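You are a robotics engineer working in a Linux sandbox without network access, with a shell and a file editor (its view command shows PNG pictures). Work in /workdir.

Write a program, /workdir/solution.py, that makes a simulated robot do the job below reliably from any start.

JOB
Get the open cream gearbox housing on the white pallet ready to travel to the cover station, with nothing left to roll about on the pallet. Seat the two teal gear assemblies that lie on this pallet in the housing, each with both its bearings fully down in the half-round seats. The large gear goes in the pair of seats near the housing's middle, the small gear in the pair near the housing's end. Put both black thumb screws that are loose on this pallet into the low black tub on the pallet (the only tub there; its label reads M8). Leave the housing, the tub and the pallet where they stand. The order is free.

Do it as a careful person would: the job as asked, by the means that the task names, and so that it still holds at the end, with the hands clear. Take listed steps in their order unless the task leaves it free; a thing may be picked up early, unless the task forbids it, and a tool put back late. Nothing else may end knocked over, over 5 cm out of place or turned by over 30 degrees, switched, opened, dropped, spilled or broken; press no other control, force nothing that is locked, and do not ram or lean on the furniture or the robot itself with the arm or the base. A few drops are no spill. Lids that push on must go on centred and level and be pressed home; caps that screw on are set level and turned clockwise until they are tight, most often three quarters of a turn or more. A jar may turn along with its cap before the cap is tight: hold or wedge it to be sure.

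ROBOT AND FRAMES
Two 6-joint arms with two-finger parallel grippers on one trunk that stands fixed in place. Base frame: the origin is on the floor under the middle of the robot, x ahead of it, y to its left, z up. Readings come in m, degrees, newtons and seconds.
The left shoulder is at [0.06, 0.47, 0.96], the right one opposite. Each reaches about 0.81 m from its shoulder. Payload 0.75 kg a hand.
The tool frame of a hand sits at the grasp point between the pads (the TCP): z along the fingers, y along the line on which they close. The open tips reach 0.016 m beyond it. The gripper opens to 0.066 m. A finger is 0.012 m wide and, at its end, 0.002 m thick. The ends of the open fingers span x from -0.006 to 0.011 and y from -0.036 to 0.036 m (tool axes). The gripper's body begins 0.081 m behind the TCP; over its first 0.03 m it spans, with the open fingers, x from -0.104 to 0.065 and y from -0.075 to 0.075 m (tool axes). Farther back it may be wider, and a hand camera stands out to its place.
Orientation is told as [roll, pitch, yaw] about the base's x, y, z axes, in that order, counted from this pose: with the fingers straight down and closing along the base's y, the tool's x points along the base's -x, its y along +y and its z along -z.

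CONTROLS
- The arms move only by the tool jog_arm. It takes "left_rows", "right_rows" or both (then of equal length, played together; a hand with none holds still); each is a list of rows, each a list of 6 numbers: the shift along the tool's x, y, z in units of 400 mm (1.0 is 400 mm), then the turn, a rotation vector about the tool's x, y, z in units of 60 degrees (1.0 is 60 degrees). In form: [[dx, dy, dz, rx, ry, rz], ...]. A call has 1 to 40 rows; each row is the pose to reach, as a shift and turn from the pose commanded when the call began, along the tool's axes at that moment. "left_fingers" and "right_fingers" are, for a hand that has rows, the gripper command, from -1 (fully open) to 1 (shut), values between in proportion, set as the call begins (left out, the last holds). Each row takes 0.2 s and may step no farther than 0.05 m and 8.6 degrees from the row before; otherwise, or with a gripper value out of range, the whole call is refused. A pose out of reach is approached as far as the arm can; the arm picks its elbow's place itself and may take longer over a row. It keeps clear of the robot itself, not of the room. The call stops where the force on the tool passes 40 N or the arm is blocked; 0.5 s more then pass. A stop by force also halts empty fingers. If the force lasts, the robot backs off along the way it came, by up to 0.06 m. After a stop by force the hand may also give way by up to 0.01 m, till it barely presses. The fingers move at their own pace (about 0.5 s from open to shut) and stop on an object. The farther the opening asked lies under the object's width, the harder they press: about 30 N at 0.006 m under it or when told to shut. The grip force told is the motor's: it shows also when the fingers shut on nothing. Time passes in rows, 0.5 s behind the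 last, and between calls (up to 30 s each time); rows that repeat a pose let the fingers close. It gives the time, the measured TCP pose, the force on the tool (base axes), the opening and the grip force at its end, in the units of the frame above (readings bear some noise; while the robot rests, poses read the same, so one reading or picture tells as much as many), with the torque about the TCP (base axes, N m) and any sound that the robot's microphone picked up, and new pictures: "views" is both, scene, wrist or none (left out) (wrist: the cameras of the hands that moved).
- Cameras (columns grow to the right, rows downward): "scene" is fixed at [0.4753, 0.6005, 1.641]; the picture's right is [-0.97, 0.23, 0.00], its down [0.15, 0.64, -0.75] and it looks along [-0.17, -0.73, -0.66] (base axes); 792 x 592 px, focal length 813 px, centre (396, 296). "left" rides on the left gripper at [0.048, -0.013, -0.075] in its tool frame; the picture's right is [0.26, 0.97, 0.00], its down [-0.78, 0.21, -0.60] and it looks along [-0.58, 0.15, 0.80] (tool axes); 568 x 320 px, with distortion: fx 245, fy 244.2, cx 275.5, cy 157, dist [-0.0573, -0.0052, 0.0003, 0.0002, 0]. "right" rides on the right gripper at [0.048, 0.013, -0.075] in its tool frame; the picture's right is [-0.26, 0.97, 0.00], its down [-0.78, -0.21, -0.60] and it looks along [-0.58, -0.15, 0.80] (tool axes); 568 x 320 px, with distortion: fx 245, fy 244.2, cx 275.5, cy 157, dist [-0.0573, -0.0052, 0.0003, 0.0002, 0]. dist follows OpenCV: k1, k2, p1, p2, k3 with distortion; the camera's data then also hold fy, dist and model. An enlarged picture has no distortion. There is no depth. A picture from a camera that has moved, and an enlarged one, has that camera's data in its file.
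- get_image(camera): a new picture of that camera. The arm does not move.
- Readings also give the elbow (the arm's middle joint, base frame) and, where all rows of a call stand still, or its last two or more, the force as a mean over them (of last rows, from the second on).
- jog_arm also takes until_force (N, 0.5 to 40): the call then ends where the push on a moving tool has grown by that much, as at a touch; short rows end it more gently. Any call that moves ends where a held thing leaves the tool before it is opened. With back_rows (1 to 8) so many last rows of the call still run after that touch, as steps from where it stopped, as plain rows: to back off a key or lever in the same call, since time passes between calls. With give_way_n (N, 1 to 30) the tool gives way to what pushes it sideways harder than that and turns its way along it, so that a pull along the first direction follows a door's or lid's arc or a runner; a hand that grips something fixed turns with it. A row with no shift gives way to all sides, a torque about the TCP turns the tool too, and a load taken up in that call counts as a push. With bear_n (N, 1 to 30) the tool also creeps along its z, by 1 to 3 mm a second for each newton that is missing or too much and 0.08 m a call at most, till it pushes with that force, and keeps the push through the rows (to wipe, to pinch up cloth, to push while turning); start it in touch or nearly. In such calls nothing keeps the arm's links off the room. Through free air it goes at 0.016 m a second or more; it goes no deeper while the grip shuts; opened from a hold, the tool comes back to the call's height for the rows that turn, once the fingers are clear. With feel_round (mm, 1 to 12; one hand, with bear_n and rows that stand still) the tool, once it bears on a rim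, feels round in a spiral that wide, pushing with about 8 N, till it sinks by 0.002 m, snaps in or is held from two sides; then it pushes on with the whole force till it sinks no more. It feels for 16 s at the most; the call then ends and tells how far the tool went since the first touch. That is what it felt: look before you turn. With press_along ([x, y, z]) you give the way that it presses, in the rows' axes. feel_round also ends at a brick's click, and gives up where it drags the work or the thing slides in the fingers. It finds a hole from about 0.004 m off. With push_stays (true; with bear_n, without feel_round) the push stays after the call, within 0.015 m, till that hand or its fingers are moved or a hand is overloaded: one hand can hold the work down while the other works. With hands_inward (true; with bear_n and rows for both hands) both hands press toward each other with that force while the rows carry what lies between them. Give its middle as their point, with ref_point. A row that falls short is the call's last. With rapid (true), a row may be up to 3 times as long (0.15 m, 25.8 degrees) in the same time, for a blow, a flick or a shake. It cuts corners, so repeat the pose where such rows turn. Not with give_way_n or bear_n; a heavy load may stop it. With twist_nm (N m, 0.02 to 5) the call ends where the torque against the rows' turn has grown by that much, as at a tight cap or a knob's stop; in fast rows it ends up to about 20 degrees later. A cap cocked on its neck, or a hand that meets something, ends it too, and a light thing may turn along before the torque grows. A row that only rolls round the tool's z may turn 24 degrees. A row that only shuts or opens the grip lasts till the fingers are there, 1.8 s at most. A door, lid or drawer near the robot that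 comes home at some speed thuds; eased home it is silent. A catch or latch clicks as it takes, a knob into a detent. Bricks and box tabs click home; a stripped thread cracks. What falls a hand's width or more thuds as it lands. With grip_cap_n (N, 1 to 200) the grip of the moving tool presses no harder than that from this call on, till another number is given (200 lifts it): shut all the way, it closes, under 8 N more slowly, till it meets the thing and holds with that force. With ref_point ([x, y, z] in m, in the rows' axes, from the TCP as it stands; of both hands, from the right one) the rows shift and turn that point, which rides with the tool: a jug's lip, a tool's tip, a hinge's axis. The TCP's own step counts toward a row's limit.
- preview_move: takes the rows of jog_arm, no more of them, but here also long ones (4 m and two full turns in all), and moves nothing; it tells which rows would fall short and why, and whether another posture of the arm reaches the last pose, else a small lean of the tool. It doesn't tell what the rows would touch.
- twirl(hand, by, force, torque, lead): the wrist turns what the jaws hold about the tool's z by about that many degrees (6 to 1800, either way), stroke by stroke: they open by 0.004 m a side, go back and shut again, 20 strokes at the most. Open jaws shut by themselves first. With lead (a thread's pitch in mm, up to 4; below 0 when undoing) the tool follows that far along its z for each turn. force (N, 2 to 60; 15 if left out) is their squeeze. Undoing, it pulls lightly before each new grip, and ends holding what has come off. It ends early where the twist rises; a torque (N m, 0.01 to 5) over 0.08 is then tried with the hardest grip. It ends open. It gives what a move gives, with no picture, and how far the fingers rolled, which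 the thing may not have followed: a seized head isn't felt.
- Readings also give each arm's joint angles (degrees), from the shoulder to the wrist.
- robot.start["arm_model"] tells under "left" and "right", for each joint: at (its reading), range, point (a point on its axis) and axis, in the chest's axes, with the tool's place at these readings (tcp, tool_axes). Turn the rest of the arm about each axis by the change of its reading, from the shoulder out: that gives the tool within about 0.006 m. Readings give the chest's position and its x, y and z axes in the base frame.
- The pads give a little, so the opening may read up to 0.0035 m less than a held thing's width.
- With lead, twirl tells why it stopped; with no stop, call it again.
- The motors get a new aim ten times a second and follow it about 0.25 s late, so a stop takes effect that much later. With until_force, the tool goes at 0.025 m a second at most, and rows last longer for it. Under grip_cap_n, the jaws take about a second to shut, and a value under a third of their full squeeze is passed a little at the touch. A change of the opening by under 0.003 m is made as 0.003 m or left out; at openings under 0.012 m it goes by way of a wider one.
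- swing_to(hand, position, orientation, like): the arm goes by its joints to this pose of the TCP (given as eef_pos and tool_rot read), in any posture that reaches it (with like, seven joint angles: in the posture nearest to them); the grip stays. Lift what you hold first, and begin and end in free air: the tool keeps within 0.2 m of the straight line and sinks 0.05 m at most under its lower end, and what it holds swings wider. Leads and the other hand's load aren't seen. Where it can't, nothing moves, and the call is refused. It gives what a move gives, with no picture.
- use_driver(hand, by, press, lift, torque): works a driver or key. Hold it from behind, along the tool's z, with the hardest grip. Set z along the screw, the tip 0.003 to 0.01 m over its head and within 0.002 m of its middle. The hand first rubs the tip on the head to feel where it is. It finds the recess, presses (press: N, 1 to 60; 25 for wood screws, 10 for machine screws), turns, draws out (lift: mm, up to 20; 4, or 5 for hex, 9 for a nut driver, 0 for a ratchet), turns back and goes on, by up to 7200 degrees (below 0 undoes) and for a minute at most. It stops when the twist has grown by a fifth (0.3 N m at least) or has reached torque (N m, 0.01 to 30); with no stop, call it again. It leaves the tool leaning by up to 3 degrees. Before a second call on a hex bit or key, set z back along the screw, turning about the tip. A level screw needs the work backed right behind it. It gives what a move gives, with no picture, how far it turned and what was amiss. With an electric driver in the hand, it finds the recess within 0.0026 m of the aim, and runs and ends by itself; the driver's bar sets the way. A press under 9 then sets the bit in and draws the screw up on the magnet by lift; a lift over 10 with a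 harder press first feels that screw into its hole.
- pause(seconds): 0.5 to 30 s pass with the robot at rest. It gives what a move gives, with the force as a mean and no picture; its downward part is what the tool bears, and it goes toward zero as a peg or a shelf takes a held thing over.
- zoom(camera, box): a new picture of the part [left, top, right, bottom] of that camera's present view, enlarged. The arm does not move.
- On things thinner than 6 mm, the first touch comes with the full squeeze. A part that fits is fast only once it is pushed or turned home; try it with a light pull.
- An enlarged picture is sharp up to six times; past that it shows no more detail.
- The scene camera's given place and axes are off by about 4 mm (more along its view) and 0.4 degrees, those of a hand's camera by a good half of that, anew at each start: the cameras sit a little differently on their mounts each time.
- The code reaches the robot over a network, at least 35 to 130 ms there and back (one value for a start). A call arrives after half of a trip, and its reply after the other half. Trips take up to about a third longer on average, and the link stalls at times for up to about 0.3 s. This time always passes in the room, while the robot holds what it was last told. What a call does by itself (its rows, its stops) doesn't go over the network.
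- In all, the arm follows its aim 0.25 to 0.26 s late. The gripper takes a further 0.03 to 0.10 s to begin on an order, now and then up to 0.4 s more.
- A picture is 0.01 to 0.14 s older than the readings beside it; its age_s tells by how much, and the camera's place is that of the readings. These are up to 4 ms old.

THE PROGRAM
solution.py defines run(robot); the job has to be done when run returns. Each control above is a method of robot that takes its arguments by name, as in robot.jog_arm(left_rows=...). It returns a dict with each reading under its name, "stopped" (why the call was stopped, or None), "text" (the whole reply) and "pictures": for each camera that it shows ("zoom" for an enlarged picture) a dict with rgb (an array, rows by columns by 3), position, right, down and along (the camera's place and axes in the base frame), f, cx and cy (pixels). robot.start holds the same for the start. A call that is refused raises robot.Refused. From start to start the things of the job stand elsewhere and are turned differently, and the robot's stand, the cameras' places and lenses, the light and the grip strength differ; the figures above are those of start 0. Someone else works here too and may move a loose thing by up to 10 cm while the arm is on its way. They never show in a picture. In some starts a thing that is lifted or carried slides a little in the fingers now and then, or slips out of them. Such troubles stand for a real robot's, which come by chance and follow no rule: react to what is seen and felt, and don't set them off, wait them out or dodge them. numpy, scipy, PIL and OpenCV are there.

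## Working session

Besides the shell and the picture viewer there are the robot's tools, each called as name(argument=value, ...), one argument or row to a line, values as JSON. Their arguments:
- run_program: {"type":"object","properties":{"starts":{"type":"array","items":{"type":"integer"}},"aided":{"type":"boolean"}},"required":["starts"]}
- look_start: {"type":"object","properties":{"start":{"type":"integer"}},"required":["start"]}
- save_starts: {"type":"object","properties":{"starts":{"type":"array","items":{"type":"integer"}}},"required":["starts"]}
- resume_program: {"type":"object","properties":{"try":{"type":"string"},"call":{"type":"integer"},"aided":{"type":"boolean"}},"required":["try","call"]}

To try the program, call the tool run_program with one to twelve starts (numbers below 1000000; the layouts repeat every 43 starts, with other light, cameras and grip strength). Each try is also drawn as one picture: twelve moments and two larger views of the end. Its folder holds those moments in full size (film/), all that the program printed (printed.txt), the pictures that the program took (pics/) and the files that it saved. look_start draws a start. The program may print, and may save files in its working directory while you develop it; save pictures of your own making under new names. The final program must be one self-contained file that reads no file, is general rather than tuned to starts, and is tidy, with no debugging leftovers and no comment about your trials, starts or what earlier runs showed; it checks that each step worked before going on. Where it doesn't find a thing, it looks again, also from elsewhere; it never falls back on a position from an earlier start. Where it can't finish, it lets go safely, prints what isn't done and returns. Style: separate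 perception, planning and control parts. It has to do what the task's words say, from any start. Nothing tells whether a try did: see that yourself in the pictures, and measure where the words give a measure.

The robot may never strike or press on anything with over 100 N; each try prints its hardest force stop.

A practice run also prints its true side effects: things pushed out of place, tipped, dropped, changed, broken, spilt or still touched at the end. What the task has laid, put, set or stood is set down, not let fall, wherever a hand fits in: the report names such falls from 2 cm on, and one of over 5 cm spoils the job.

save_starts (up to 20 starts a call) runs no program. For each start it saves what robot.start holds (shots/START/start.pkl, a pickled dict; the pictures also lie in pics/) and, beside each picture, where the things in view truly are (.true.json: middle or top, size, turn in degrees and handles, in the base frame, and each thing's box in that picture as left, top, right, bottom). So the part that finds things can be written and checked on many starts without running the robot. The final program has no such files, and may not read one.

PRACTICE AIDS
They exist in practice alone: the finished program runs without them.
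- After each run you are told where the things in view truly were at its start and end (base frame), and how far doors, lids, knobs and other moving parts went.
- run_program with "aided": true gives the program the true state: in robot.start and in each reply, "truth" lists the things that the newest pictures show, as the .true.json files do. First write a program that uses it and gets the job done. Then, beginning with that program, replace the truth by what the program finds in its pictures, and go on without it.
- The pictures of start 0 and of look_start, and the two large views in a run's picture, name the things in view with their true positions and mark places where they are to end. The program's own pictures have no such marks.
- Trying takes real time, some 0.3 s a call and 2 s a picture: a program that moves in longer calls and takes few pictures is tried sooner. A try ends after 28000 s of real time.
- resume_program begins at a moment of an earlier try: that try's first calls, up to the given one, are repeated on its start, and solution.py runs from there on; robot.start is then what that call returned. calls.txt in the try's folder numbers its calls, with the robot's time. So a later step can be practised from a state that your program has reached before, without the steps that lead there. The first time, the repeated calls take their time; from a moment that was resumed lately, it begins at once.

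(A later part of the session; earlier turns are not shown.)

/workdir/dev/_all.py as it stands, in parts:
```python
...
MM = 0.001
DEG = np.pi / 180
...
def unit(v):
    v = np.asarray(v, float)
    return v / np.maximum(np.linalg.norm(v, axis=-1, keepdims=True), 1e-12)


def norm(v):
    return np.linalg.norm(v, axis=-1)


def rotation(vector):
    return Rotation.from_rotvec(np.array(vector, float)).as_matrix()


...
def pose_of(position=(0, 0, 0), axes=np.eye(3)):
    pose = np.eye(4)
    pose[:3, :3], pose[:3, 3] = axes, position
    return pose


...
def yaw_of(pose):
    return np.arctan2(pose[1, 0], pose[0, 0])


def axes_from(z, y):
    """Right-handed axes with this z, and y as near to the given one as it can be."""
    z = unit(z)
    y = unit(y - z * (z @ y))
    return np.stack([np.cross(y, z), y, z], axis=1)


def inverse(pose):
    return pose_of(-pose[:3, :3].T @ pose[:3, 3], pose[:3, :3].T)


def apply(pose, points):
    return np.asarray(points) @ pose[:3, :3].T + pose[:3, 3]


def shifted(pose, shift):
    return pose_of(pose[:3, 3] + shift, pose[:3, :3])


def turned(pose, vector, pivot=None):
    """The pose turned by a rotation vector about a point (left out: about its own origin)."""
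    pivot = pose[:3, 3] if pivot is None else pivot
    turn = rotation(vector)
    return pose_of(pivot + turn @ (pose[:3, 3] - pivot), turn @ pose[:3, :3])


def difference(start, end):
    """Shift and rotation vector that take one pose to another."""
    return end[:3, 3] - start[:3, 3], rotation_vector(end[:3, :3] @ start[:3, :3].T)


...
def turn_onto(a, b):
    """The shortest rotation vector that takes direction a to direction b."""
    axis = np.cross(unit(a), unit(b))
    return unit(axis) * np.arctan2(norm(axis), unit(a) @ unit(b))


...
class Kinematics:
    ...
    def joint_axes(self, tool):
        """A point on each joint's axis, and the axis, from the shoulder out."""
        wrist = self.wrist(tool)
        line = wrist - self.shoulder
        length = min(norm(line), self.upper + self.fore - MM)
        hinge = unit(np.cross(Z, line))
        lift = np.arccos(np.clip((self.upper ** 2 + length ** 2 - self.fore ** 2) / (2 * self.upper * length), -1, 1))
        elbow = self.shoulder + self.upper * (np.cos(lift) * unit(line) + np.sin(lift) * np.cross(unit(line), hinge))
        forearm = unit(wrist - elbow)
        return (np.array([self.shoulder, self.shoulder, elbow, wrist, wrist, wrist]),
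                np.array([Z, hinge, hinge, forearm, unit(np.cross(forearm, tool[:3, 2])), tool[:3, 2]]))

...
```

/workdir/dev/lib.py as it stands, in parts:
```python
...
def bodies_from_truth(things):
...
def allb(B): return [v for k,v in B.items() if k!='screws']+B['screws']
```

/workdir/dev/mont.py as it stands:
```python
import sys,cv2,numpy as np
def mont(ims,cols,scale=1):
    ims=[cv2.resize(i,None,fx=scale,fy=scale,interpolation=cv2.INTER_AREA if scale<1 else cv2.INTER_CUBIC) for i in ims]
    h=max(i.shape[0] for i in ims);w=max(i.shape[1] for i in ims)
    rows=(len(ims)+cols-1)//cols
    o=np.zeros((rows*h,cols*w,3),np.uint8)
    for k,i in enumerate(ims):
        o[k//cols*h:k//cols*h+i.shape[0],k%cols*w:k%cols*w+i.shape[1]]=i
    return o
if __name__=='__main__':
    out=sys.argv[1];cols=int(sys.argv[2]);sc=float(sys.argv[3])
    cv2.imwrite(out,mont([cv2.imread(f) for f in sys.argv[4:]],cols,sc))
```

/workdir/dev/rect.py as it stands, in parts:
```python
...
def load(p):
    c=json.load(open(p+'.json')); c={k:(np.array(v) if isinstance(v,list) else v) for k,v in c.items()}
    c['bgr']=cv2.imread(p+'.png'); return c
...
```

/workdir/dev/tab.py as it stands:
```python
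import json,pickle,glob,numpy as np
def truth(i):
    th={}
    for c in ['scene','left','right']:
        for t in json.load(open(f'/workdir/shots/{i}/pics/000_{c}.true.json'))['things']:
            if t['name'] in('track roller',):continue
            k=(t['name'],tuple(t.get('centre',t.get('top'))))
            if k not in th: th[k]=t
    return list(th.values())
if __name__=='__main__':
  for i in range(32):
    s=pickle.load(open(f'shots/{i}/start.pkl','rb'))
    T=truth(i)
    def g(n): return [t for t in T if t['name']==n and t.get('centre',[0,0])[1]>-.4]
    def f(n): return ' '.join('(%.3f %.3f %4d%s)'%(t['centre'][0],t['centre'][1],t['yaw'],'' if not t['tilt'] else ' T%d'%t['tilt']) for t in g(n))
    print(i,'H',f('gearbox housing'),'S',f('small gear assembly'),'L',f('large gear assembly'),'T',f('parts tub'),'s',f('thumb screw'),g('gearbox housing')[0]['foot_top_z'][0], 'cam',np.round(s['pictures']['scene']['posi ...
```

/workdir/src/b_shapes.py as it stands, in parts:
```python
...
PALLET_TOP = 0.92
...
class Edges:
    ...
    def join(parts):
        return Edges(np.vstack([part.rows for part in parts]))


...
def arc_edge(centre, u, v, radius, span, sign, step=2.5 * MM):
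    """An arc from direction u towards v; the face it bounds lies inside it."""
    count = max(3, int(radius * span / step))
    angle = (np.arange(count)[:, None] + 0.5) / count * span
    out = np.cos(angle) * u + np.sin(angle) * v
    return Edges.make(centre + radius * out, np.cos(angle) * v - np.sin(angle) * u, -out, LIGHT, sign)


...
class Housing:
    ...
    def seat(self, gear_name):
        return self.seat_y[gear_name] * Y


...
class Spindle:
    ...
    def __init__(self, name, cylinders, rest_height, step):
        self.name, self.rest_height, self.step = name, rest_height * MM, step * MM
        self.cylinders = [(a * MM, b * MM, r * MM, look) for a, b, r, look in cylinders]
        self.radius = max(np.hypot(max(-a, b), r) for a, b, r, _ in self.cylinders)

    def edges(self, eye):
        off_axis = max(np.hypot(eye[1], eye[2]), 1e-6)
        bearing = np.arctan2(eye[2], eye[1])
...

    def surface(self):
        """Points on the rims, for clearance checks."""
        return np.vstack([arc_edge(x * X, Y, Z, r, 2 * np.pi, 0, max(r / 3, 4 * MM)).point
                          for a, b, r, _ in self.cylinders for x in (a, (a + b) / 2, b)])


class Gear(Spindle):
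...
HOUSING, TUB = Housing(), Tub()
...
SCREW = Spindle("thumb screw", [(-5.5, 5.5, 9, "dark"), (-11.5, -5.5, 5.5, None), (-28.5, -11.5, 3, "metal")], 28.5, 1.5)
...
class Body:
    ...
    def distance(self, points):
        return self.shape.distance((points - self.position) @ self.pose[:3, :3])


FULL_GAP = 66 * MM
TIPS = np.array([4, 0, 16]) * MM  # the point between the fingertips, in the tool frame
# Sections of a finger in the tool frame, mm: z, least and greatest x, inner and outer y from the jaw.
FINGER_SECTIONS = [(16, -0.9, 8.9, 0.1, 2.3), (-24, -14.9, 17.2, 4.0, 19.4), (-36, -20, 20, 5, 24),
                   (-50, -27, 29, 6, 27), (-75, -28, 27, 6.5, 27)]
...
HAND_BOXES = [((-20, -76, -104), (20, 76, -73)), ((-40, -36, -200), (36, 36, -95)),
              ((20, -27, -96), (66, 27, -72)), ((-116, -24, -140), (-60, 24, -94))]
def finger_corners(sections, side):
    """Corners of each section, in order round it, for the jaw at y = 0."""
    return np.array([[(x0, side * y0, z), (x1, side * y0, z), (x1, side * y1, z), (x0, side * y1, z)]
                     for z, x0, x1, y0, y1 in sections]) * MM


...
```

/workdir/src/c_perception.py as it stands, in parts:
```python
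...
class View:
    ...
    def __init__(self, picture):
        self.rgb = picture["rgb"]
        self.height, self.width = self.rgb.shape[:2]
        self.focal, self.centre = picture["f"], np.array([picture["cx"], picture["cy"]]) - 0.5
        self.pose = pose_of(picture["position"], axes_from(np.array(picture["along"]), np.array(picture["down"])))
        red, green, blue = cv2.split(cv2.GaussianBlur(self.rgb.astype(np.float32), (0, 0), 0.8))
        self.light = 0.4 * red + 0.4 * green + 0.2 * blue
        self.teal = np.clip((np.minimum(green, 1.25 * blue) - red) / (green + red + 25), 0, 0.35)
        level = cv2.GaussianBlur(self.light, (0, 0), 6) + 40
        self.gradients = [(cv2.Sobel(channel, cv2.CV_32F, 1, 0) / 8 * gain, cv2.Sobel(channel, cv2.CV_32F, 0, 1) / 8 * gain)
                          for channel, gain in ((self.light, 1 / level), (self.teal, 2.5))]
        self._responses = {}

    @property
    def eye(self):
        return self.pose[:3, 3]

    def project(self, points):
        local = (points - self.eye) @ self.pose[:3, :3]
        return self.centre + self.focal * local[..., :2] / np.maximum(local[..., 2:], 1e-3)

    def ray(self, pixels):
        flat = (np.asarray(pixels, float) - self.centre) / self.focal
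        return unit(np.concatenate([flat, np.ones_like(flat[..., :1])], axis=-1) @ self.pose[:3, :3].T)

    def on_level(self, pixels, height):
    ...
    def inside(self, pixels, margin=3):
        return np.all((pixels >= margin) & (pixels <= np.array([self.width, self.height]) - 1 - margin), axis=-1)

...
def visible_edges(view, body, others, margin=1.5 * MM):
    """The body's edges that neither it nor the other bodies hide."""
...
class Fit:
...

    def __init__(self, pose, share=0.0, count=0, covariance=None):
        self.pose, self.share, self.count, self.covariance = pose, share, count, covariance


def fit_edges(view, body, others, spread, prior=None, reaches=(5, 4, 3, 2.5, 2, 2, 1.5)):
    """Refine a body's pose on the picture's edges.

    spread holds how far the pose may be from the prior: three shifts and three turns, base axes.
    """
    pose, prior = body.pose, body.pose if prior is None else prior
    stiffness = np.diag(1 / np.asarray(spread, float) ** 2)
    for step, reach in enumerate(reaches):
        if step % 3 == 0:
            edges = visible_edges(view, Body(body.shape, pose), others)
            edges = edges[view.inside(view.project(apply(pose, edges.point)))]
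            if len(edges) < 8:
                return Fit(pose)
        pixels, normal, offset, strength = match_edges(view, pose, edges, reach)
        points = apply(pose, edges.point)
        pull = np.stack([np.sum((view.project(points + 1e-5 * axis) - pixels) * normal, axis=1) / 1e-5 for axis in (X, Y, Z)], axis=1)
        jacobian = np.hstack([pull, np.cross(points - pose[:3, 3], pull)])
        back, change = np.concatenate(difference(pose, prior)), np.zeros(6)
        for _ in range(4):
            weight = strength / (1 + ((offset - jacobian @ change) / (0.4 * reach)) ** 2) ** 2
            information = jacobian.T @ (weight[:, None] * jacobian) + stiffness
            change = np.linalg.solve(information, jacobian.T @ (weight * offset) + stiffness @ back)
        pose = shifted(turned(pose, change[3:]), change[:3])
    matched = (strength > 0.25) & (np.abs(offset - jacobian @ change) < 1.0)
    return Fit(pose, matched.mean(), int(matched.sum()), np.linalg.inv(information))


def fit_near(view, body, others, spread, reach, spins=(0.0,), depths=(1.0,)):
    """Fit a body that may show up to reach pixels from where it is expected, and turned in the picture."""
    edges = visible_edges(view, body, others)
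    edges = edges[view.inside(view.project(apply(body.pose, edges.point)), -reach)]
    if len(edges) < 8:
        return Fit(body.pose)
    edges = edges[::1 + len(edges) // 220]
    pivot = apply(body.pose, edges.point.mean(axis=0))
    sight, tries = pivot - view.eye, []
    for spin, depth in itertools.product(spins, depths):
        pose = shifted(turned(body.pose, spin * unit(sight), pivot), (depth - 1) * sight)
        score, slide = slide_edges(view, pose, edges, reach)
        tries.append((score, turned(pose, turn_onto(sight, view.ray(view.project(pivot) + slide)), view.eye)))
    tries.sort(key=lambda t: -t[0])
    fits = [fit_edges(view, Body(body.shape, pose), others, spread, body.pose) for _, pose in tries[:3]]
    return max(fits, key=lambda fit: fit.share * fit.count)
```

```bash
cd /workdir && python - <<'EOF'
import re
s=open('src/b_shapes.py').read()
s=s.replace('''        return self.shape.distance((points - self.position) @ self.pose[:3, :3])
''','''        return self.shape.distance((points - self.position) @ self.pose[:3, :3])

    def nudge(self, change):
        self.pose = shifted(turned(self.pose, change[3:]), change[:3])
''')
s=s.replace('''        self.radius = max(np.hypot(max(-a, b), r) for a, b, r, _ in self.cylinders)
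''','''        self.radius = max(np.hypot(max(-a, b), r) for a, b, r, _ in self.cylinders)
        self.surface = np.vstack([arc_edge(x * X, Y, Z, r, 2 * np.pi, 0, max(r / 4, 3 * MM)).point
                                  for a, b, r, _ in self.cylinders for x in np.linspace(a, b, 2 + int((b - a) / 0.01))])
''')
s=s.replace('''
    def surface(self):
        """Points on the rims, for clearance checks."""
        return np.vstack([arc_edge(x * X, Y, Z, r, 2 * np.pi, 0, max(r / 3, 4 * MM)).point
                          for a, b, r, _ in self.cylinders for x in (a, (a + b) / 2, b)])
''','')
s+='''

def box_surface(low, high, step):
    axes = [np.linspace(a, b, 2 + int((b - a) / step)) for a, b in zip(low, high)]
    points = np.stack(np.meshgrid(*axes), axis=-1).reshape(-1, 3)
    return points[np.any((points == low) | (points == high), axis=1)] * MM


def finger_surface(side):
    levels = np.array([16, 12, 8, 4, 0, -5, -10, -16, -24, -30, -36, -43, -50, -58, -66, -75])
    table = np.array(FINGER_SECTIONS)[::-1]
    corners = finger_corners(np.stack([np.interp(levels, table[:, 0], column) for column in table.T], axis=1), side)
    return np.vstack([corners + share * (np.roll(corners, 1, axis=1) - corners) for share in (0, 1 / 3, 2 / 3)]).reshape(-1, 3)


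FINGER_SURFACES = {side: finger_surface(side) for side in (-1, 1)}
HAND_SURFACE = np.vstack([box_surface(low, high, 16) for low, high in HAND_BOXES])


def finger_points(gap):
    return np.vstack([points + side * gap / 2 * Y for side, points in FINGER_SURFACES.items()])
'''
open('src/b_shapes.py','w').write(s)

s=open('src/c_perception.py').read()
s=s.replace('''def fit_edges(view, body, others, spread, prior=None, reaches=(5, 4, 3, 2.5, 2, 2, 1.5)):
    """Refine a body's pose on the picture's edges.

    spread holds how far the pose may be from the prior: three shifts and three turns, base axes.
    """
    pose, prior = body.pose, body.pose if prior is None else prior
    stiffness = np.diag(1 / np.asarray(spread, float) ** 2)
''','''def fit_edges(view, body, others, covariance, prior=None, reaches=(5, 4, 3, 2.5, 2, 2, 1.5)):
    """Refine a body's pose on the picture's edges.

    covariance tells how far the pose may be from the prior: three shifts and three turns, base axes.
    """
    pose, prior = body.pose, body.pose if prior is None else prior
    stiffness = np.linalg.inv(covariance)
''')
s=s.replace('''def fit_near(view, body, others, spread, reach,''','''def fit_near(view, body, others, covariance, reach,''')
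s=s.replace('''others, spread, body.pose)''','''others, covariance, body.pose)''')
s=s.replace('''    def __init__(self, pose, share=0.0, count=0, covariance=None):
        self.pose, self.share, self.count, self.covariance = pose, share, count, covariance
''','''    def __init__(self, pose, share=0.0, count=0, information=None):
        self.pose, self.share, self.count, self.information = pose, share, count, information
''')
s=s.replace('''int(matched.sum()), np.linalg.inv(information))''','''int(matched.sum()), information - stiffness)''')
s+='''

def spread_of(shift, turn):
    """A covariance from standard deviations in mm and degrees, one for all axes or one for each."""
    return np.diag(np.concatenate([np.broadcast_to(shift, 3) * MM, np.broadcast_to(turn, 3) * DEG]) ** 2)


def fit_expected(view, body, others, covariance):
    """Fit a body within the room that the covariance leaves it; None if too little of it is in view."""
    edges = visible_edges(view, body, others)
    points = apply(body.pose, edges.point)
    points = points[view.inside(view.project(points))]
    if len(points) < 25:
        return None
    middle = points.mean(axis=0)
    sight, distance = unit(middle - view.eye), norm(middle - view.eye)
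    carry = np.hstack([np.eye(3), np.cross(middle - body.position, np.eye(3))])
    shift = carry @ covariance @ carry.T
    along = np.sqrt(sight @ shift @ sight)
    across = np.sqrt(max(np.trace(shift) - along ** 2, 0))
    spin = np.sqrt(sight @ covariance[3:, 3:] @ sight)
    size = view.focal * np.sqrt(np.mean(norm(points - middle) ** 2)) / distance

    def steps(deviation):
        count = min(int(2 * deviation * size / 5 + 0.5), 2)
        return np.arange(-count, count + 1) * 2 * deviation / (count + 0.5)

    reach = int(np.clip(2.5 * view.focal * across / distance, 10, 70))
    return fit_near(view, body, others, covariance, reach, steps(spin), 1 + steps(along / distance))


class Offset:
    """How far the true pose of a hand or of the scene camera lies from the reported one."""

    def __init__(self):
        self.shift, self.turn = np.zeros(3), np.zeros(3)

    def true(self, pose):
        return shifted(turned(pose, self.turn), self.shift)

    def reported(self, pose):
        return shifted(turned(pose, -self.turn), -self.shift)

    def nudge(self, change):
        self.shift, self.turn = self.shift + change[:3], self.turn + change[3:]


class Belief:
    """A Kalman filter over the poses of the things and the offsets of the cameras that see them."""

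    def __init__(self):
        self.members, self.covariance = [], np.zeros((0, 0))

    def slot(self, member):
        start = 6 * self.members.index(member)
        return slice(start, start + 6)

    def add(self, member, covariance):
        self.members.append(member)
        self.covariance = np.pad(self.covariance, (0, 6))
        self.loosen(member, covariance)

    def remove(self, member):
        slot = self.slot(member)
        self.covariance = np.delete(np.delete(self.covariance, slot, 0), slot, 1)
        self.members.remove(member)

    def loosen(self, member, covariance):
        self.covariance[self.slot(member), self.slot(member)] += covariance

    def _sighting(self, view, body):
        """How the pose in which the view shows the body depends on the members, and its covariance."""
        model = np.zeros((6, len(self.covariance)))
        model[:, self.slot(body)], model[:, self.slot(view.offset)] = np.eye(6), -np.eye(6)
        model[:3, self.slot(view.offset)][:, 3:] = -np.cross(body.position - view.pivot, np.eye(3))
        return model, model @ self.covariance @ model.T + spread_of(0.4, 0.25)

    def expected(self, view, body):
        return self._sighting(view, body)[1]

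    def update(self, view, body, fit):
        model, expected = self._sighting(view, body)
        gain = self.covariance @ model.T @ np.linalg.inv(expected)
        left = np.linalg.inv(np.linalg.inv(expected) + fit.information)
        change = gain @ np.concatenate(difference(body.pose, fit.pose))
        self.covariance -= gain @ (expected - left) @ gain.T
        for member in self.members:
            member.nudge(change[self.slot(member)])
        view.nudge(change[self.slot(view.offset)])
'''
s=s.replace('''        self._responses = {}

''','''        self._responses = {}
        self.offset, self.pivot = None, self.eye

    def mount(self, offset, carrier, place):
        """Put the camera at its place on a carrier whose reported pose is off by the offset."""
        carrier = offset.true(carrier)
        self.offset, self.pivot, self.pose = offset, carrier[:3, 3], carrier @ place
        return self

    def nudge(self, change):
        self.pose = shifted(turned(self.pose, change[3:], self.pivot), change[:3])
        self.pivot = self.pivot + change[:3]

''')
open('src/c_perception.py','w').write(s)
EOF
python - <<'EOF'
import numpy as np
# sign check of the carry matrix: shift of a point at lever r by turn w is cross(w,r)
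r=np.array([1.,2,3]);w=np.array([.3,-.2,.5])
print(np.cross(r,np.eye(3))@w,np.cross(w,r))
EOF
cat > src/d_planning.py <<'EOF'


# ======================================================================================
# Planning
# ======================================================================================

DOWN = np.diag([-1.0, 1.0, -1.0])  # the tool's axes with the fingers straight down
CAMERA = np.array([48, 0, -75]) * MM  # about where a hand's camera sits in the tool frame


class Arm:
    """An arm with its elbow up and a ball wrist. Poses are true ones, unless named reported."""

    def __init__(self, name, model, chest):
        point = np.array(model["point"])
        self.name, self.offset = name, Offset()
        self.shoulder = chest + point[1]
        self.upper, self.fore = norm(point[3] - point[1]), norm(point[5] - point[3])
        self.hand = norm(np.array(model["tcp"]) - point[5])
        self.pitch_limit, self.roll_limit = model["range"][5][1] * DEG, model["range"][6][1] * DEG

    def to_wrist(self, reported):
        return reported[:3, 3] - self.hand * reported[:3, 2] - self.shoulder

    def joint_axes(self, reported):
        """A point on each joint's axis, and the axis, from the shoulder out."""
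        line = self.to_wrist(reported)
        wrist, length = self.shoulder + line, min(norm(line), self.upper + self.fore - 2 * MM)
        hinge = unit(np.cross(Z, line))
        lift = np.arccos(np.clip((self.upper ** 2 + length ** 2 - self.fore ** 2) / (2 * self.upper * length), -1, 1))
        elbow = self.shoulder + self.upper * (np.cos(lift) * unit(line) + np.sin(lift) * np.cross(unit(line), hinge))
        forearm = unit(self.shoulder + length * unit(line) - elbow)
        return (np.array([self.shoulder, self.shoulder, elbow, wrist, wrist, wrist]),
                np.array([Z, hinge, hinge, forearm, unit(np.cross(forearm, reported[:3, 2])), reported[:3, 2]]))

    def jacobian(self, reported):
        points, axes = self.joint_axes(reported)
        return np.hstack([np.cross(axes, reported[:3, 3] - points), axes]).T

    def strain(self, tool):
        """A cost that grows without bound as the arm nears its reach or a joint its end."""
        reported = self.offset.reported(tool)
        spare_reach = self.upper + self.fore - 4 * MM - norm(self.to_wrist(reported))
        if spare_reach <= 0:
            return np.inf
        _, (_, hinge, _, forearm, pitch_axis, roll_axis) = self.joint_axes(reported)
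        twist, pitch, roll = np.arccos(np.clip([hinge @ pitch_axis, forearm @ roll_axis, pitch_axis @ reported[:3, 1]], -1, 1))
        spare_angle = min(self.pitch_limit - pitch, pitch - 10 * DEG, self.roll_limit - roll, 120 * DEG - twist) - 2 * DEG
        return penalty(spare_reach, 15 * MM) + penalty(spare_angle, 8 * DEG)

    def within_reach(self, tool, spare=9 * MM):
        """The pose, drawn level towards the shoulder if it is too far out."""
        line = self.to_wrist(self.offset.reported(tool))
        excess = norm(line[:2]) - np.sqrt(max((self.upper + self.fore - spare) ** 2 - line[2] ** 2, 0.01))
        return shifted(tool, -max(excess, 0) * unit(line * (1, 1, 0)))

    def heading(self, position):
        return np.arctan2(*(position - self.shoulder)[1::-1])

    def posed(self, position, lean=(0, 0, 0), twist=0.0):
        """The tool pointing down, twisted away from the arm's own plane, then leant by a rotation vector."""
        return pose_of(position, rotation(lean) @ rotation((self.heading(position) + twist) * Z) @ DOWN)

    def attitude(self, tool):
        """The lean and the twist of a pose, as posed takes them."""
        lean = turn_onto(-Z, tool[:3, 2])
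        return lean, yaw_of(rotation(-self.heading(tool[:3, 3]) * Z) @ rotation(-lean) @ tool[:3, :3] @ DOWN)

    def glide(self, start, end, step):
        """Poses along a straight line, turning the way that keeps the last joint off its ends."""
        (lean0, twist0), (lean1, twist1) = self.attitude(start), self.attitude(end)
        length = max(norm(end[:3, 3] - start[:3, 3]), 0.25 * np.hypot(norm(lean1 - lean0), twist1 - twist0))
        shares = np.linspace(0, 1, 2 + int(length / step))[1:]
        return [self.within_reach(self.posed(start[:3, 3] + s * (end[:3, 3] - start[:3, 3]), lean0 + s * (lean1 - lean0),
                                             twist0 + s * (twist1 - twist0))) for s in shares[:-1]] + [end]


def penalty(spare, scale):
    return (scale / spare) ** 2 if spare > 0 else np.inf


def clearance(points, bodies, enough=40 * MM):
    """The least room between the points and the bodies or the pallet."""
    room = min(enough, points[:, 2].min() - PALLET_TOP)
    for body in bodies:
        near = points[norm(points - body.position) < body.shape.radius + room]
        if len(near):
            room = min(room, body.distance(near).min())
    return room


def hand_points(tool, gap):
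    return apply(tool, np.vstack([finger_points(gap), HAND_SURFACE]))


def backed(tool, distance):
    return shifted(tool, -distance * tool[:3, 2])


def slant(tool):
    """A cost for a camera that sees the fingertips from the side rather than from above."""
    return 2.0 * (1 + unit(tool[:3, :3] @ (TIPS - CAMERA))[2])


class Grip:
    """A tool pose for taking or leaving a body, with the body's pose in the shut hand."""

    def __init__(self, tool, hold, opening, cost):
        self.tool, self.hold, self.opening, self.cost = tool, hold, opening, cost


def gear_grips(gear):
    """Grips on the two faces of the wheel, with the hand leant about the shaft.

    A swivelled hand reaches farther; the gear then turns on the spot as the fingers shut.
    """
    shape, shaft = gear.shape, gear.pose[:3, 0]
    level = unit(np.cross(Z, shaft))
    radius = min(shape.hub_radius + 9 * MM, shape.wheel_radius - 7.5 * MM)
    for side, lean, follow in itertools.product((1, -1), np.arange(-65, 66, 5) * DEG, (0.3, 0.65, 1.0)):
        axes = axes_from(-rotation(lean * shaft) @ np.cross(shaft, level), side * shaft)
        lever = radius * rotation(follow * lean * shaft) @ np.cross(shaft, level)
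        tool = pose_of(gear.position + lever - axes @ TIPS, axes)
        for swivel in (0, -8, 8, -16, 16, -24, 24, -32, 32):
            cost = (swivel / 12) ** 2 + 0.5 * (norm(lever[:2]) / (15 * MM)) ** 2 + 0.3 * (1 - follow) ** 2
            yield Grip(turned(tool, swivel * DEG * Z, gear.position + lever), inverse(tool) @ gear.pose,
                       FULL_GAP if swivel else 52 * MM, cost)


def screw_grips(screw):
    """Grips across the knob, with the line between the fingers level."""
    axis = screw.pose[:3, 0]
    across = np.arctan2(axis[0], -axis[1])
    headings = np.arange(0, 360, 15) * DEG if abs(axis[2]) > 0.8 else (across, across + np.pi)
    for heading, lean, opening in itertools.product(headings, np.arange(-65, 66, 10) * DEG, (46 * MM, 34 * MM)):
        closing = rotation(heading * Z) @ X
        axes = axes_from(rotation(lean * closing) @ -Z, closing)
        tips = screw.position + 6 * MM * axes[:, 2]
        tips[2] = max(tips[2], PALLET_TOP + (3 + 5 * abs(np.sin(lean))) * MM)
        tool = pose_of(tips - axes @ TIPS, axes)
        yield Grip(tool, inverse(tool) @ screw.pose, opening, 0.3 * lean ** 2 + (0.6 if opening < 40 * MM else 0))


def cheapest(options, dear_cost):
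    """The option of least cost + dear_cost, the dear part being reckoned only where it can matter."""
    best, least = None, np.inf
    for option in sorted(options, key=lambda o: o.cost):
        if option.cost >= least:
            break
        total = option.cost + dear_cost(option)
        if total < least:
            best, least = option, total
    if best:
        best.cost = least
    return best


def rated(arm, grips, rise=0.0):
    """The grips that the arm can reach, with its strain and the camera's slant added to their cost."""
    for grip in grips:
        strain = arm.strain(grip.tool)
        if rise and strain < np.inf:
            strain = max(strain, 0.5 * arm.strain(shifted(grip.tool, rise * Z)))
        if strain < np.inf:
            yield Grip(grip.tool, grip.hold, grip.opening, grip.cost + strain + slant(grip.tool))


def crowding(grip, obstacles):
    """A cost for the hand coming near other things at a grip, or on its way there."""
    room = min(clearance(hand_points(backed(grip.tool, back), grip.opening), obstacles) + back / 10
               for back in (0, 20 * MM, 45 * MM))
    return penalty(room, 7 * MM)


def rests(hold, shape, poses, rolls, opening):
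    """Grips that bring a held spindle to one of the poses, either end first and rolled about its axis."""
    for pose, end in itertools.product(poses, (0, np.pi)):
        tool = turned(pose, end * Z) @ inverse(hold)
        upright = turn_onto(tool[:3, 2] - (tool[:3, 2] @ pose[:3, 0]) * pose[:3, 0], -Z)
        for roll in rolls:
            rolled = turned(tool, upright + roll * pose[:3, 0], pose[:3, 3])
            lever = norm((apply(rolled, TIPS) - pose[:3, 3])[:2])
            yield Grip(rolled, hold, opening, 0.5 * (lever / (15 * MM)) ** 2)


def seat_pose(housing, gear_shape):
    return housing.pose @ pose_of(HOUSING.seat(gear_shape.name))


def plan_gear_rest(arm, shape, hold, poses, obstacles, step=5):
    grips = rests(hold, shape, poses, np.arange(-65, 66, step) * DEG, shape.wheel_width + 12 * MM)
    return cheapest(rated(arm, grips, 28 * MM), lambda grip: crowding(grip, obstacles))


def tub_drops(arm, tub, hold):
    """Grips that hold a screw just above the tub's floor."""
    held = np.vstack([apply(hold, SCREW.surface), finger_points(30 * MM)])
    outward = arm.heading(tub.position)
    spots = [np.array([x, y, 0]) * MM for x in (-34, -17, 0, 17, 34) for y in (-14, 0, 14)]
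    for lean, way, twist in itertools.product((0, 15, 30, 40, 50, 58, 66), (0, -25, 25), (0, -45, 45, -90, 90, -140, 140)):
        if lean or not way:
            axes = arm.posed(tub.position, -lean * DEG * rotation((outward + way * DEG) * Z) @ Y, twist * DEG)[:3, :3]
            lowest = (held @ axes[2]).min()
            for spot in spots:
                position = apply(tub.pose, spot) - (axes @ hold[:3, 3]) * (1, 1, 0) + (TUB.floor + 3 * MM - lowest) * Z
                yield Grip(pose_of(position, axes), hold, 30 * MM, 0.2 * (lean * DEG) ** 2 + 0.2 * (norm(spot) / 0.035) ** 2)
EOF
cat > dev/t5.py <<'EOF'
from lib import *
from tab import truth
def arms_of(i):
    st=pickle.load(open(f'/workdir/shots/{i}/start.pkl','rb'))
    return [Arm(h,st['arm_model'][h],np.array(st['chest position'])) for h in('left','right')]
def desc(a,g):
    if g is None: return '   --   '
    l,t=a.attitude(g.tool); return '%5.1f l%2d t%4d r%2d'%(g.cost,norm(l)/DEG,t/DEG,1000*(.606-norm(a.to_wrist(g.tool))))
if __name__=='__main__':
  for i in map(int,sys.argv[1:]):
    B=bodies_from_truth(truth(i)); A=arms_of(i); t0=time.time()
    for n in('small','large'):
        g=B[n]; obs=[b for b in allb(B) if b is not g and b.shape is not SCREW]
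        out=[]
        for a in A:
            p=cheapest(rated(a,gear_grips(g)),lambda k:crowding(k,obs))
            hold=(p or next(gear_grips(g))).hold
            q=plan_gear_rest(a,g.shape,hold,[seat_pose(B['housing'],g.shape)],obs)
            out.append(desc(a,p)+' -> '+desc(a,q))
        print(i,n,' | '.join(out),'%.1fs'%(time.time()-t0))
    for s in B['screws']:
        obs=[b for b in allb(B) if b is not s]; out=[]
        for a in A:
            p=cheapest(rated(a,screw_grips(s)),lambda k:crowding(k,obs))
            q=p and cheapest(rated(a,tub_drops(a,B['tub'],p.hold)),lambda k:crowding(Grip(shifted(k.tool,.004*Z),k.hold,k.opening,0),obs))
            out.append(desc(a,p)+' -> '+desc(a,q))
        print(i,'screw',' | '.join(out),'%.1fs'%(time.time()-t0))
EOF
python dev/t5.py 0 2 3 10 15 19 25
```

```text
[-1.6 -0.4  0.8] [-1.6 -0.4  0.8]
0 small   0.2 l20 t 132 r115 ->   1.0 l45 t 148 r49 |    --    ->   1.0 l15 t  40 r65 0.5s
0 large   0.7 l50 t 124 r33 ->   0.3 l35 t 145 r54 |  11.6 l65 t  18 r16 ->   0.9 l14 t-141 r41 0.7s
0 screw   0.2 l25 t-117 r125 ->    --    |   0.3 l25 t 128 r64 ->   2.5 l29 t-140 r18 3.0s
0 screw   0.4 l34 t-141 r58 ->    --    |   0.2 l15 t 121 r154 ->   2.5 l29 t-140 r18 5.3s
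2 small   0.2 l29 t 125 r58 ->  16.9 l59 t -39 r18 |    --    ->   1.5 l35 t  49 r48 0.3s
2 large   5.5 l59 t 143 r22 ->   0.7 l54 t 137 r40 |    --    ->   1.7 l45 t  45 r38 0.4s
2 screw   0.2 l25 t-134 r117 ->    --    |   0.9 l45 t 152 r35 ->    --    1.4s
2 screw   1.0 l45 t-162 r30 ->    --    |   0.2 l25 t 120 r148 ->    --    2.4s
3 small   0.2 l25 t 123 r110 ->   4.0 l54 t -37 r25 |    --    ->   1.7 l40 t  51 r39 0.3s
3 large   1.3 l55 t 125 r31 ->   0.5 l50 t 139 r48 |    --    ->   2.0 l55 t  46 r42 0.5s
3 screw   0.2 l14 t 125 r130 ->    --    |   0.5 l35 t 161 r53 ->    --    2.0s
3 screw   0.3 l34 t-147 r66 ->    --    |   0.2 l14 t-128 r111 ->    --    3.6s
10 small   0.2 l20 t 132 r115 ->   0.6 l35 t 146 r54 |  77.3 l35 t   0 r 6 ->   0.6 l15 t-139 r46 0.5s
10 large   0.7 l50 t 124 r33 ->   0.6 l49 t 149 r47 |   9.4 l65 t  18 r17 ->   0.6 l 4 t-134 r60 0.7s
10 screw   0.2 l15 t-126 r155 ->    --    |   0.5 l35 t 159 r48 ->   1.0 l29 t-140 r31 2.0s
10 screw   0.3 l25 t-129 r58 ->    --    |   0.2 l25 t 118 r125 ->   1.0 l29 t-140 r31 3.3s
15 small   0.2 l20 t 113 r133 ->   0.5 l25 t 135 r51 |    --    ->   2.0 l50 t  36 r41 0.3s
15 large   1.1 l50 t 117 r40 ->   0.2 l29 t 131 r91 |    --    ->   3.4 l59 t  33 r22 0.5s
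15 screw   0.2 l15 t-138 r215 ->    --    |   4.3 l65 t -22 r21 ->    --    2.0s
15 screw   1.0 l45 t-108 r28 ->    --    |   0.2 l25 t-143 r88 ->    --    3.5s
19 small   0.2 l20 t 132 r115 ->   1.0 l45 t 148 r48 |    --    ->   1.0 l15 t  41 r66 0.5s
19 large   0.7 l50 t 124 r33 ->   0.3 l35 t 145 r53 |   8.7 l65 t  18 r17 ->   0.9 l14 t-141 r42 0.7s
19 screw   0.2 l15 t-113 r171 ->    --    |   0.7 l45 t 157 r51 ->   0.9 l29 t 139 r35 1.6s
19 screw    --    ->    --    |   0.2 l25 t-131 r181 ->   0.9 l29 t 139 r35 2.4s
25 small   0.2 l25 t 123 r110 ->   0.9 l40 t 141 r35 |    --    ->   1.3 l29 t  42 r45 0.3s
25 large   1.3 l55 t 125 r32 ->   0.3 l40 t 138 r66 |    --    ->   1.6 l45 t  38 r46 0.4s
25 screw   0.2 l14 t-107 r168 ->    --    |   3.9 l65 t -20 r34 ->   3.6 l40 t   1 r19 2.0s
25 screw    --    ->    --    |   0.2 l25 t-134 r140 ->  15.3 l50 t-140 r14 3.3s
```

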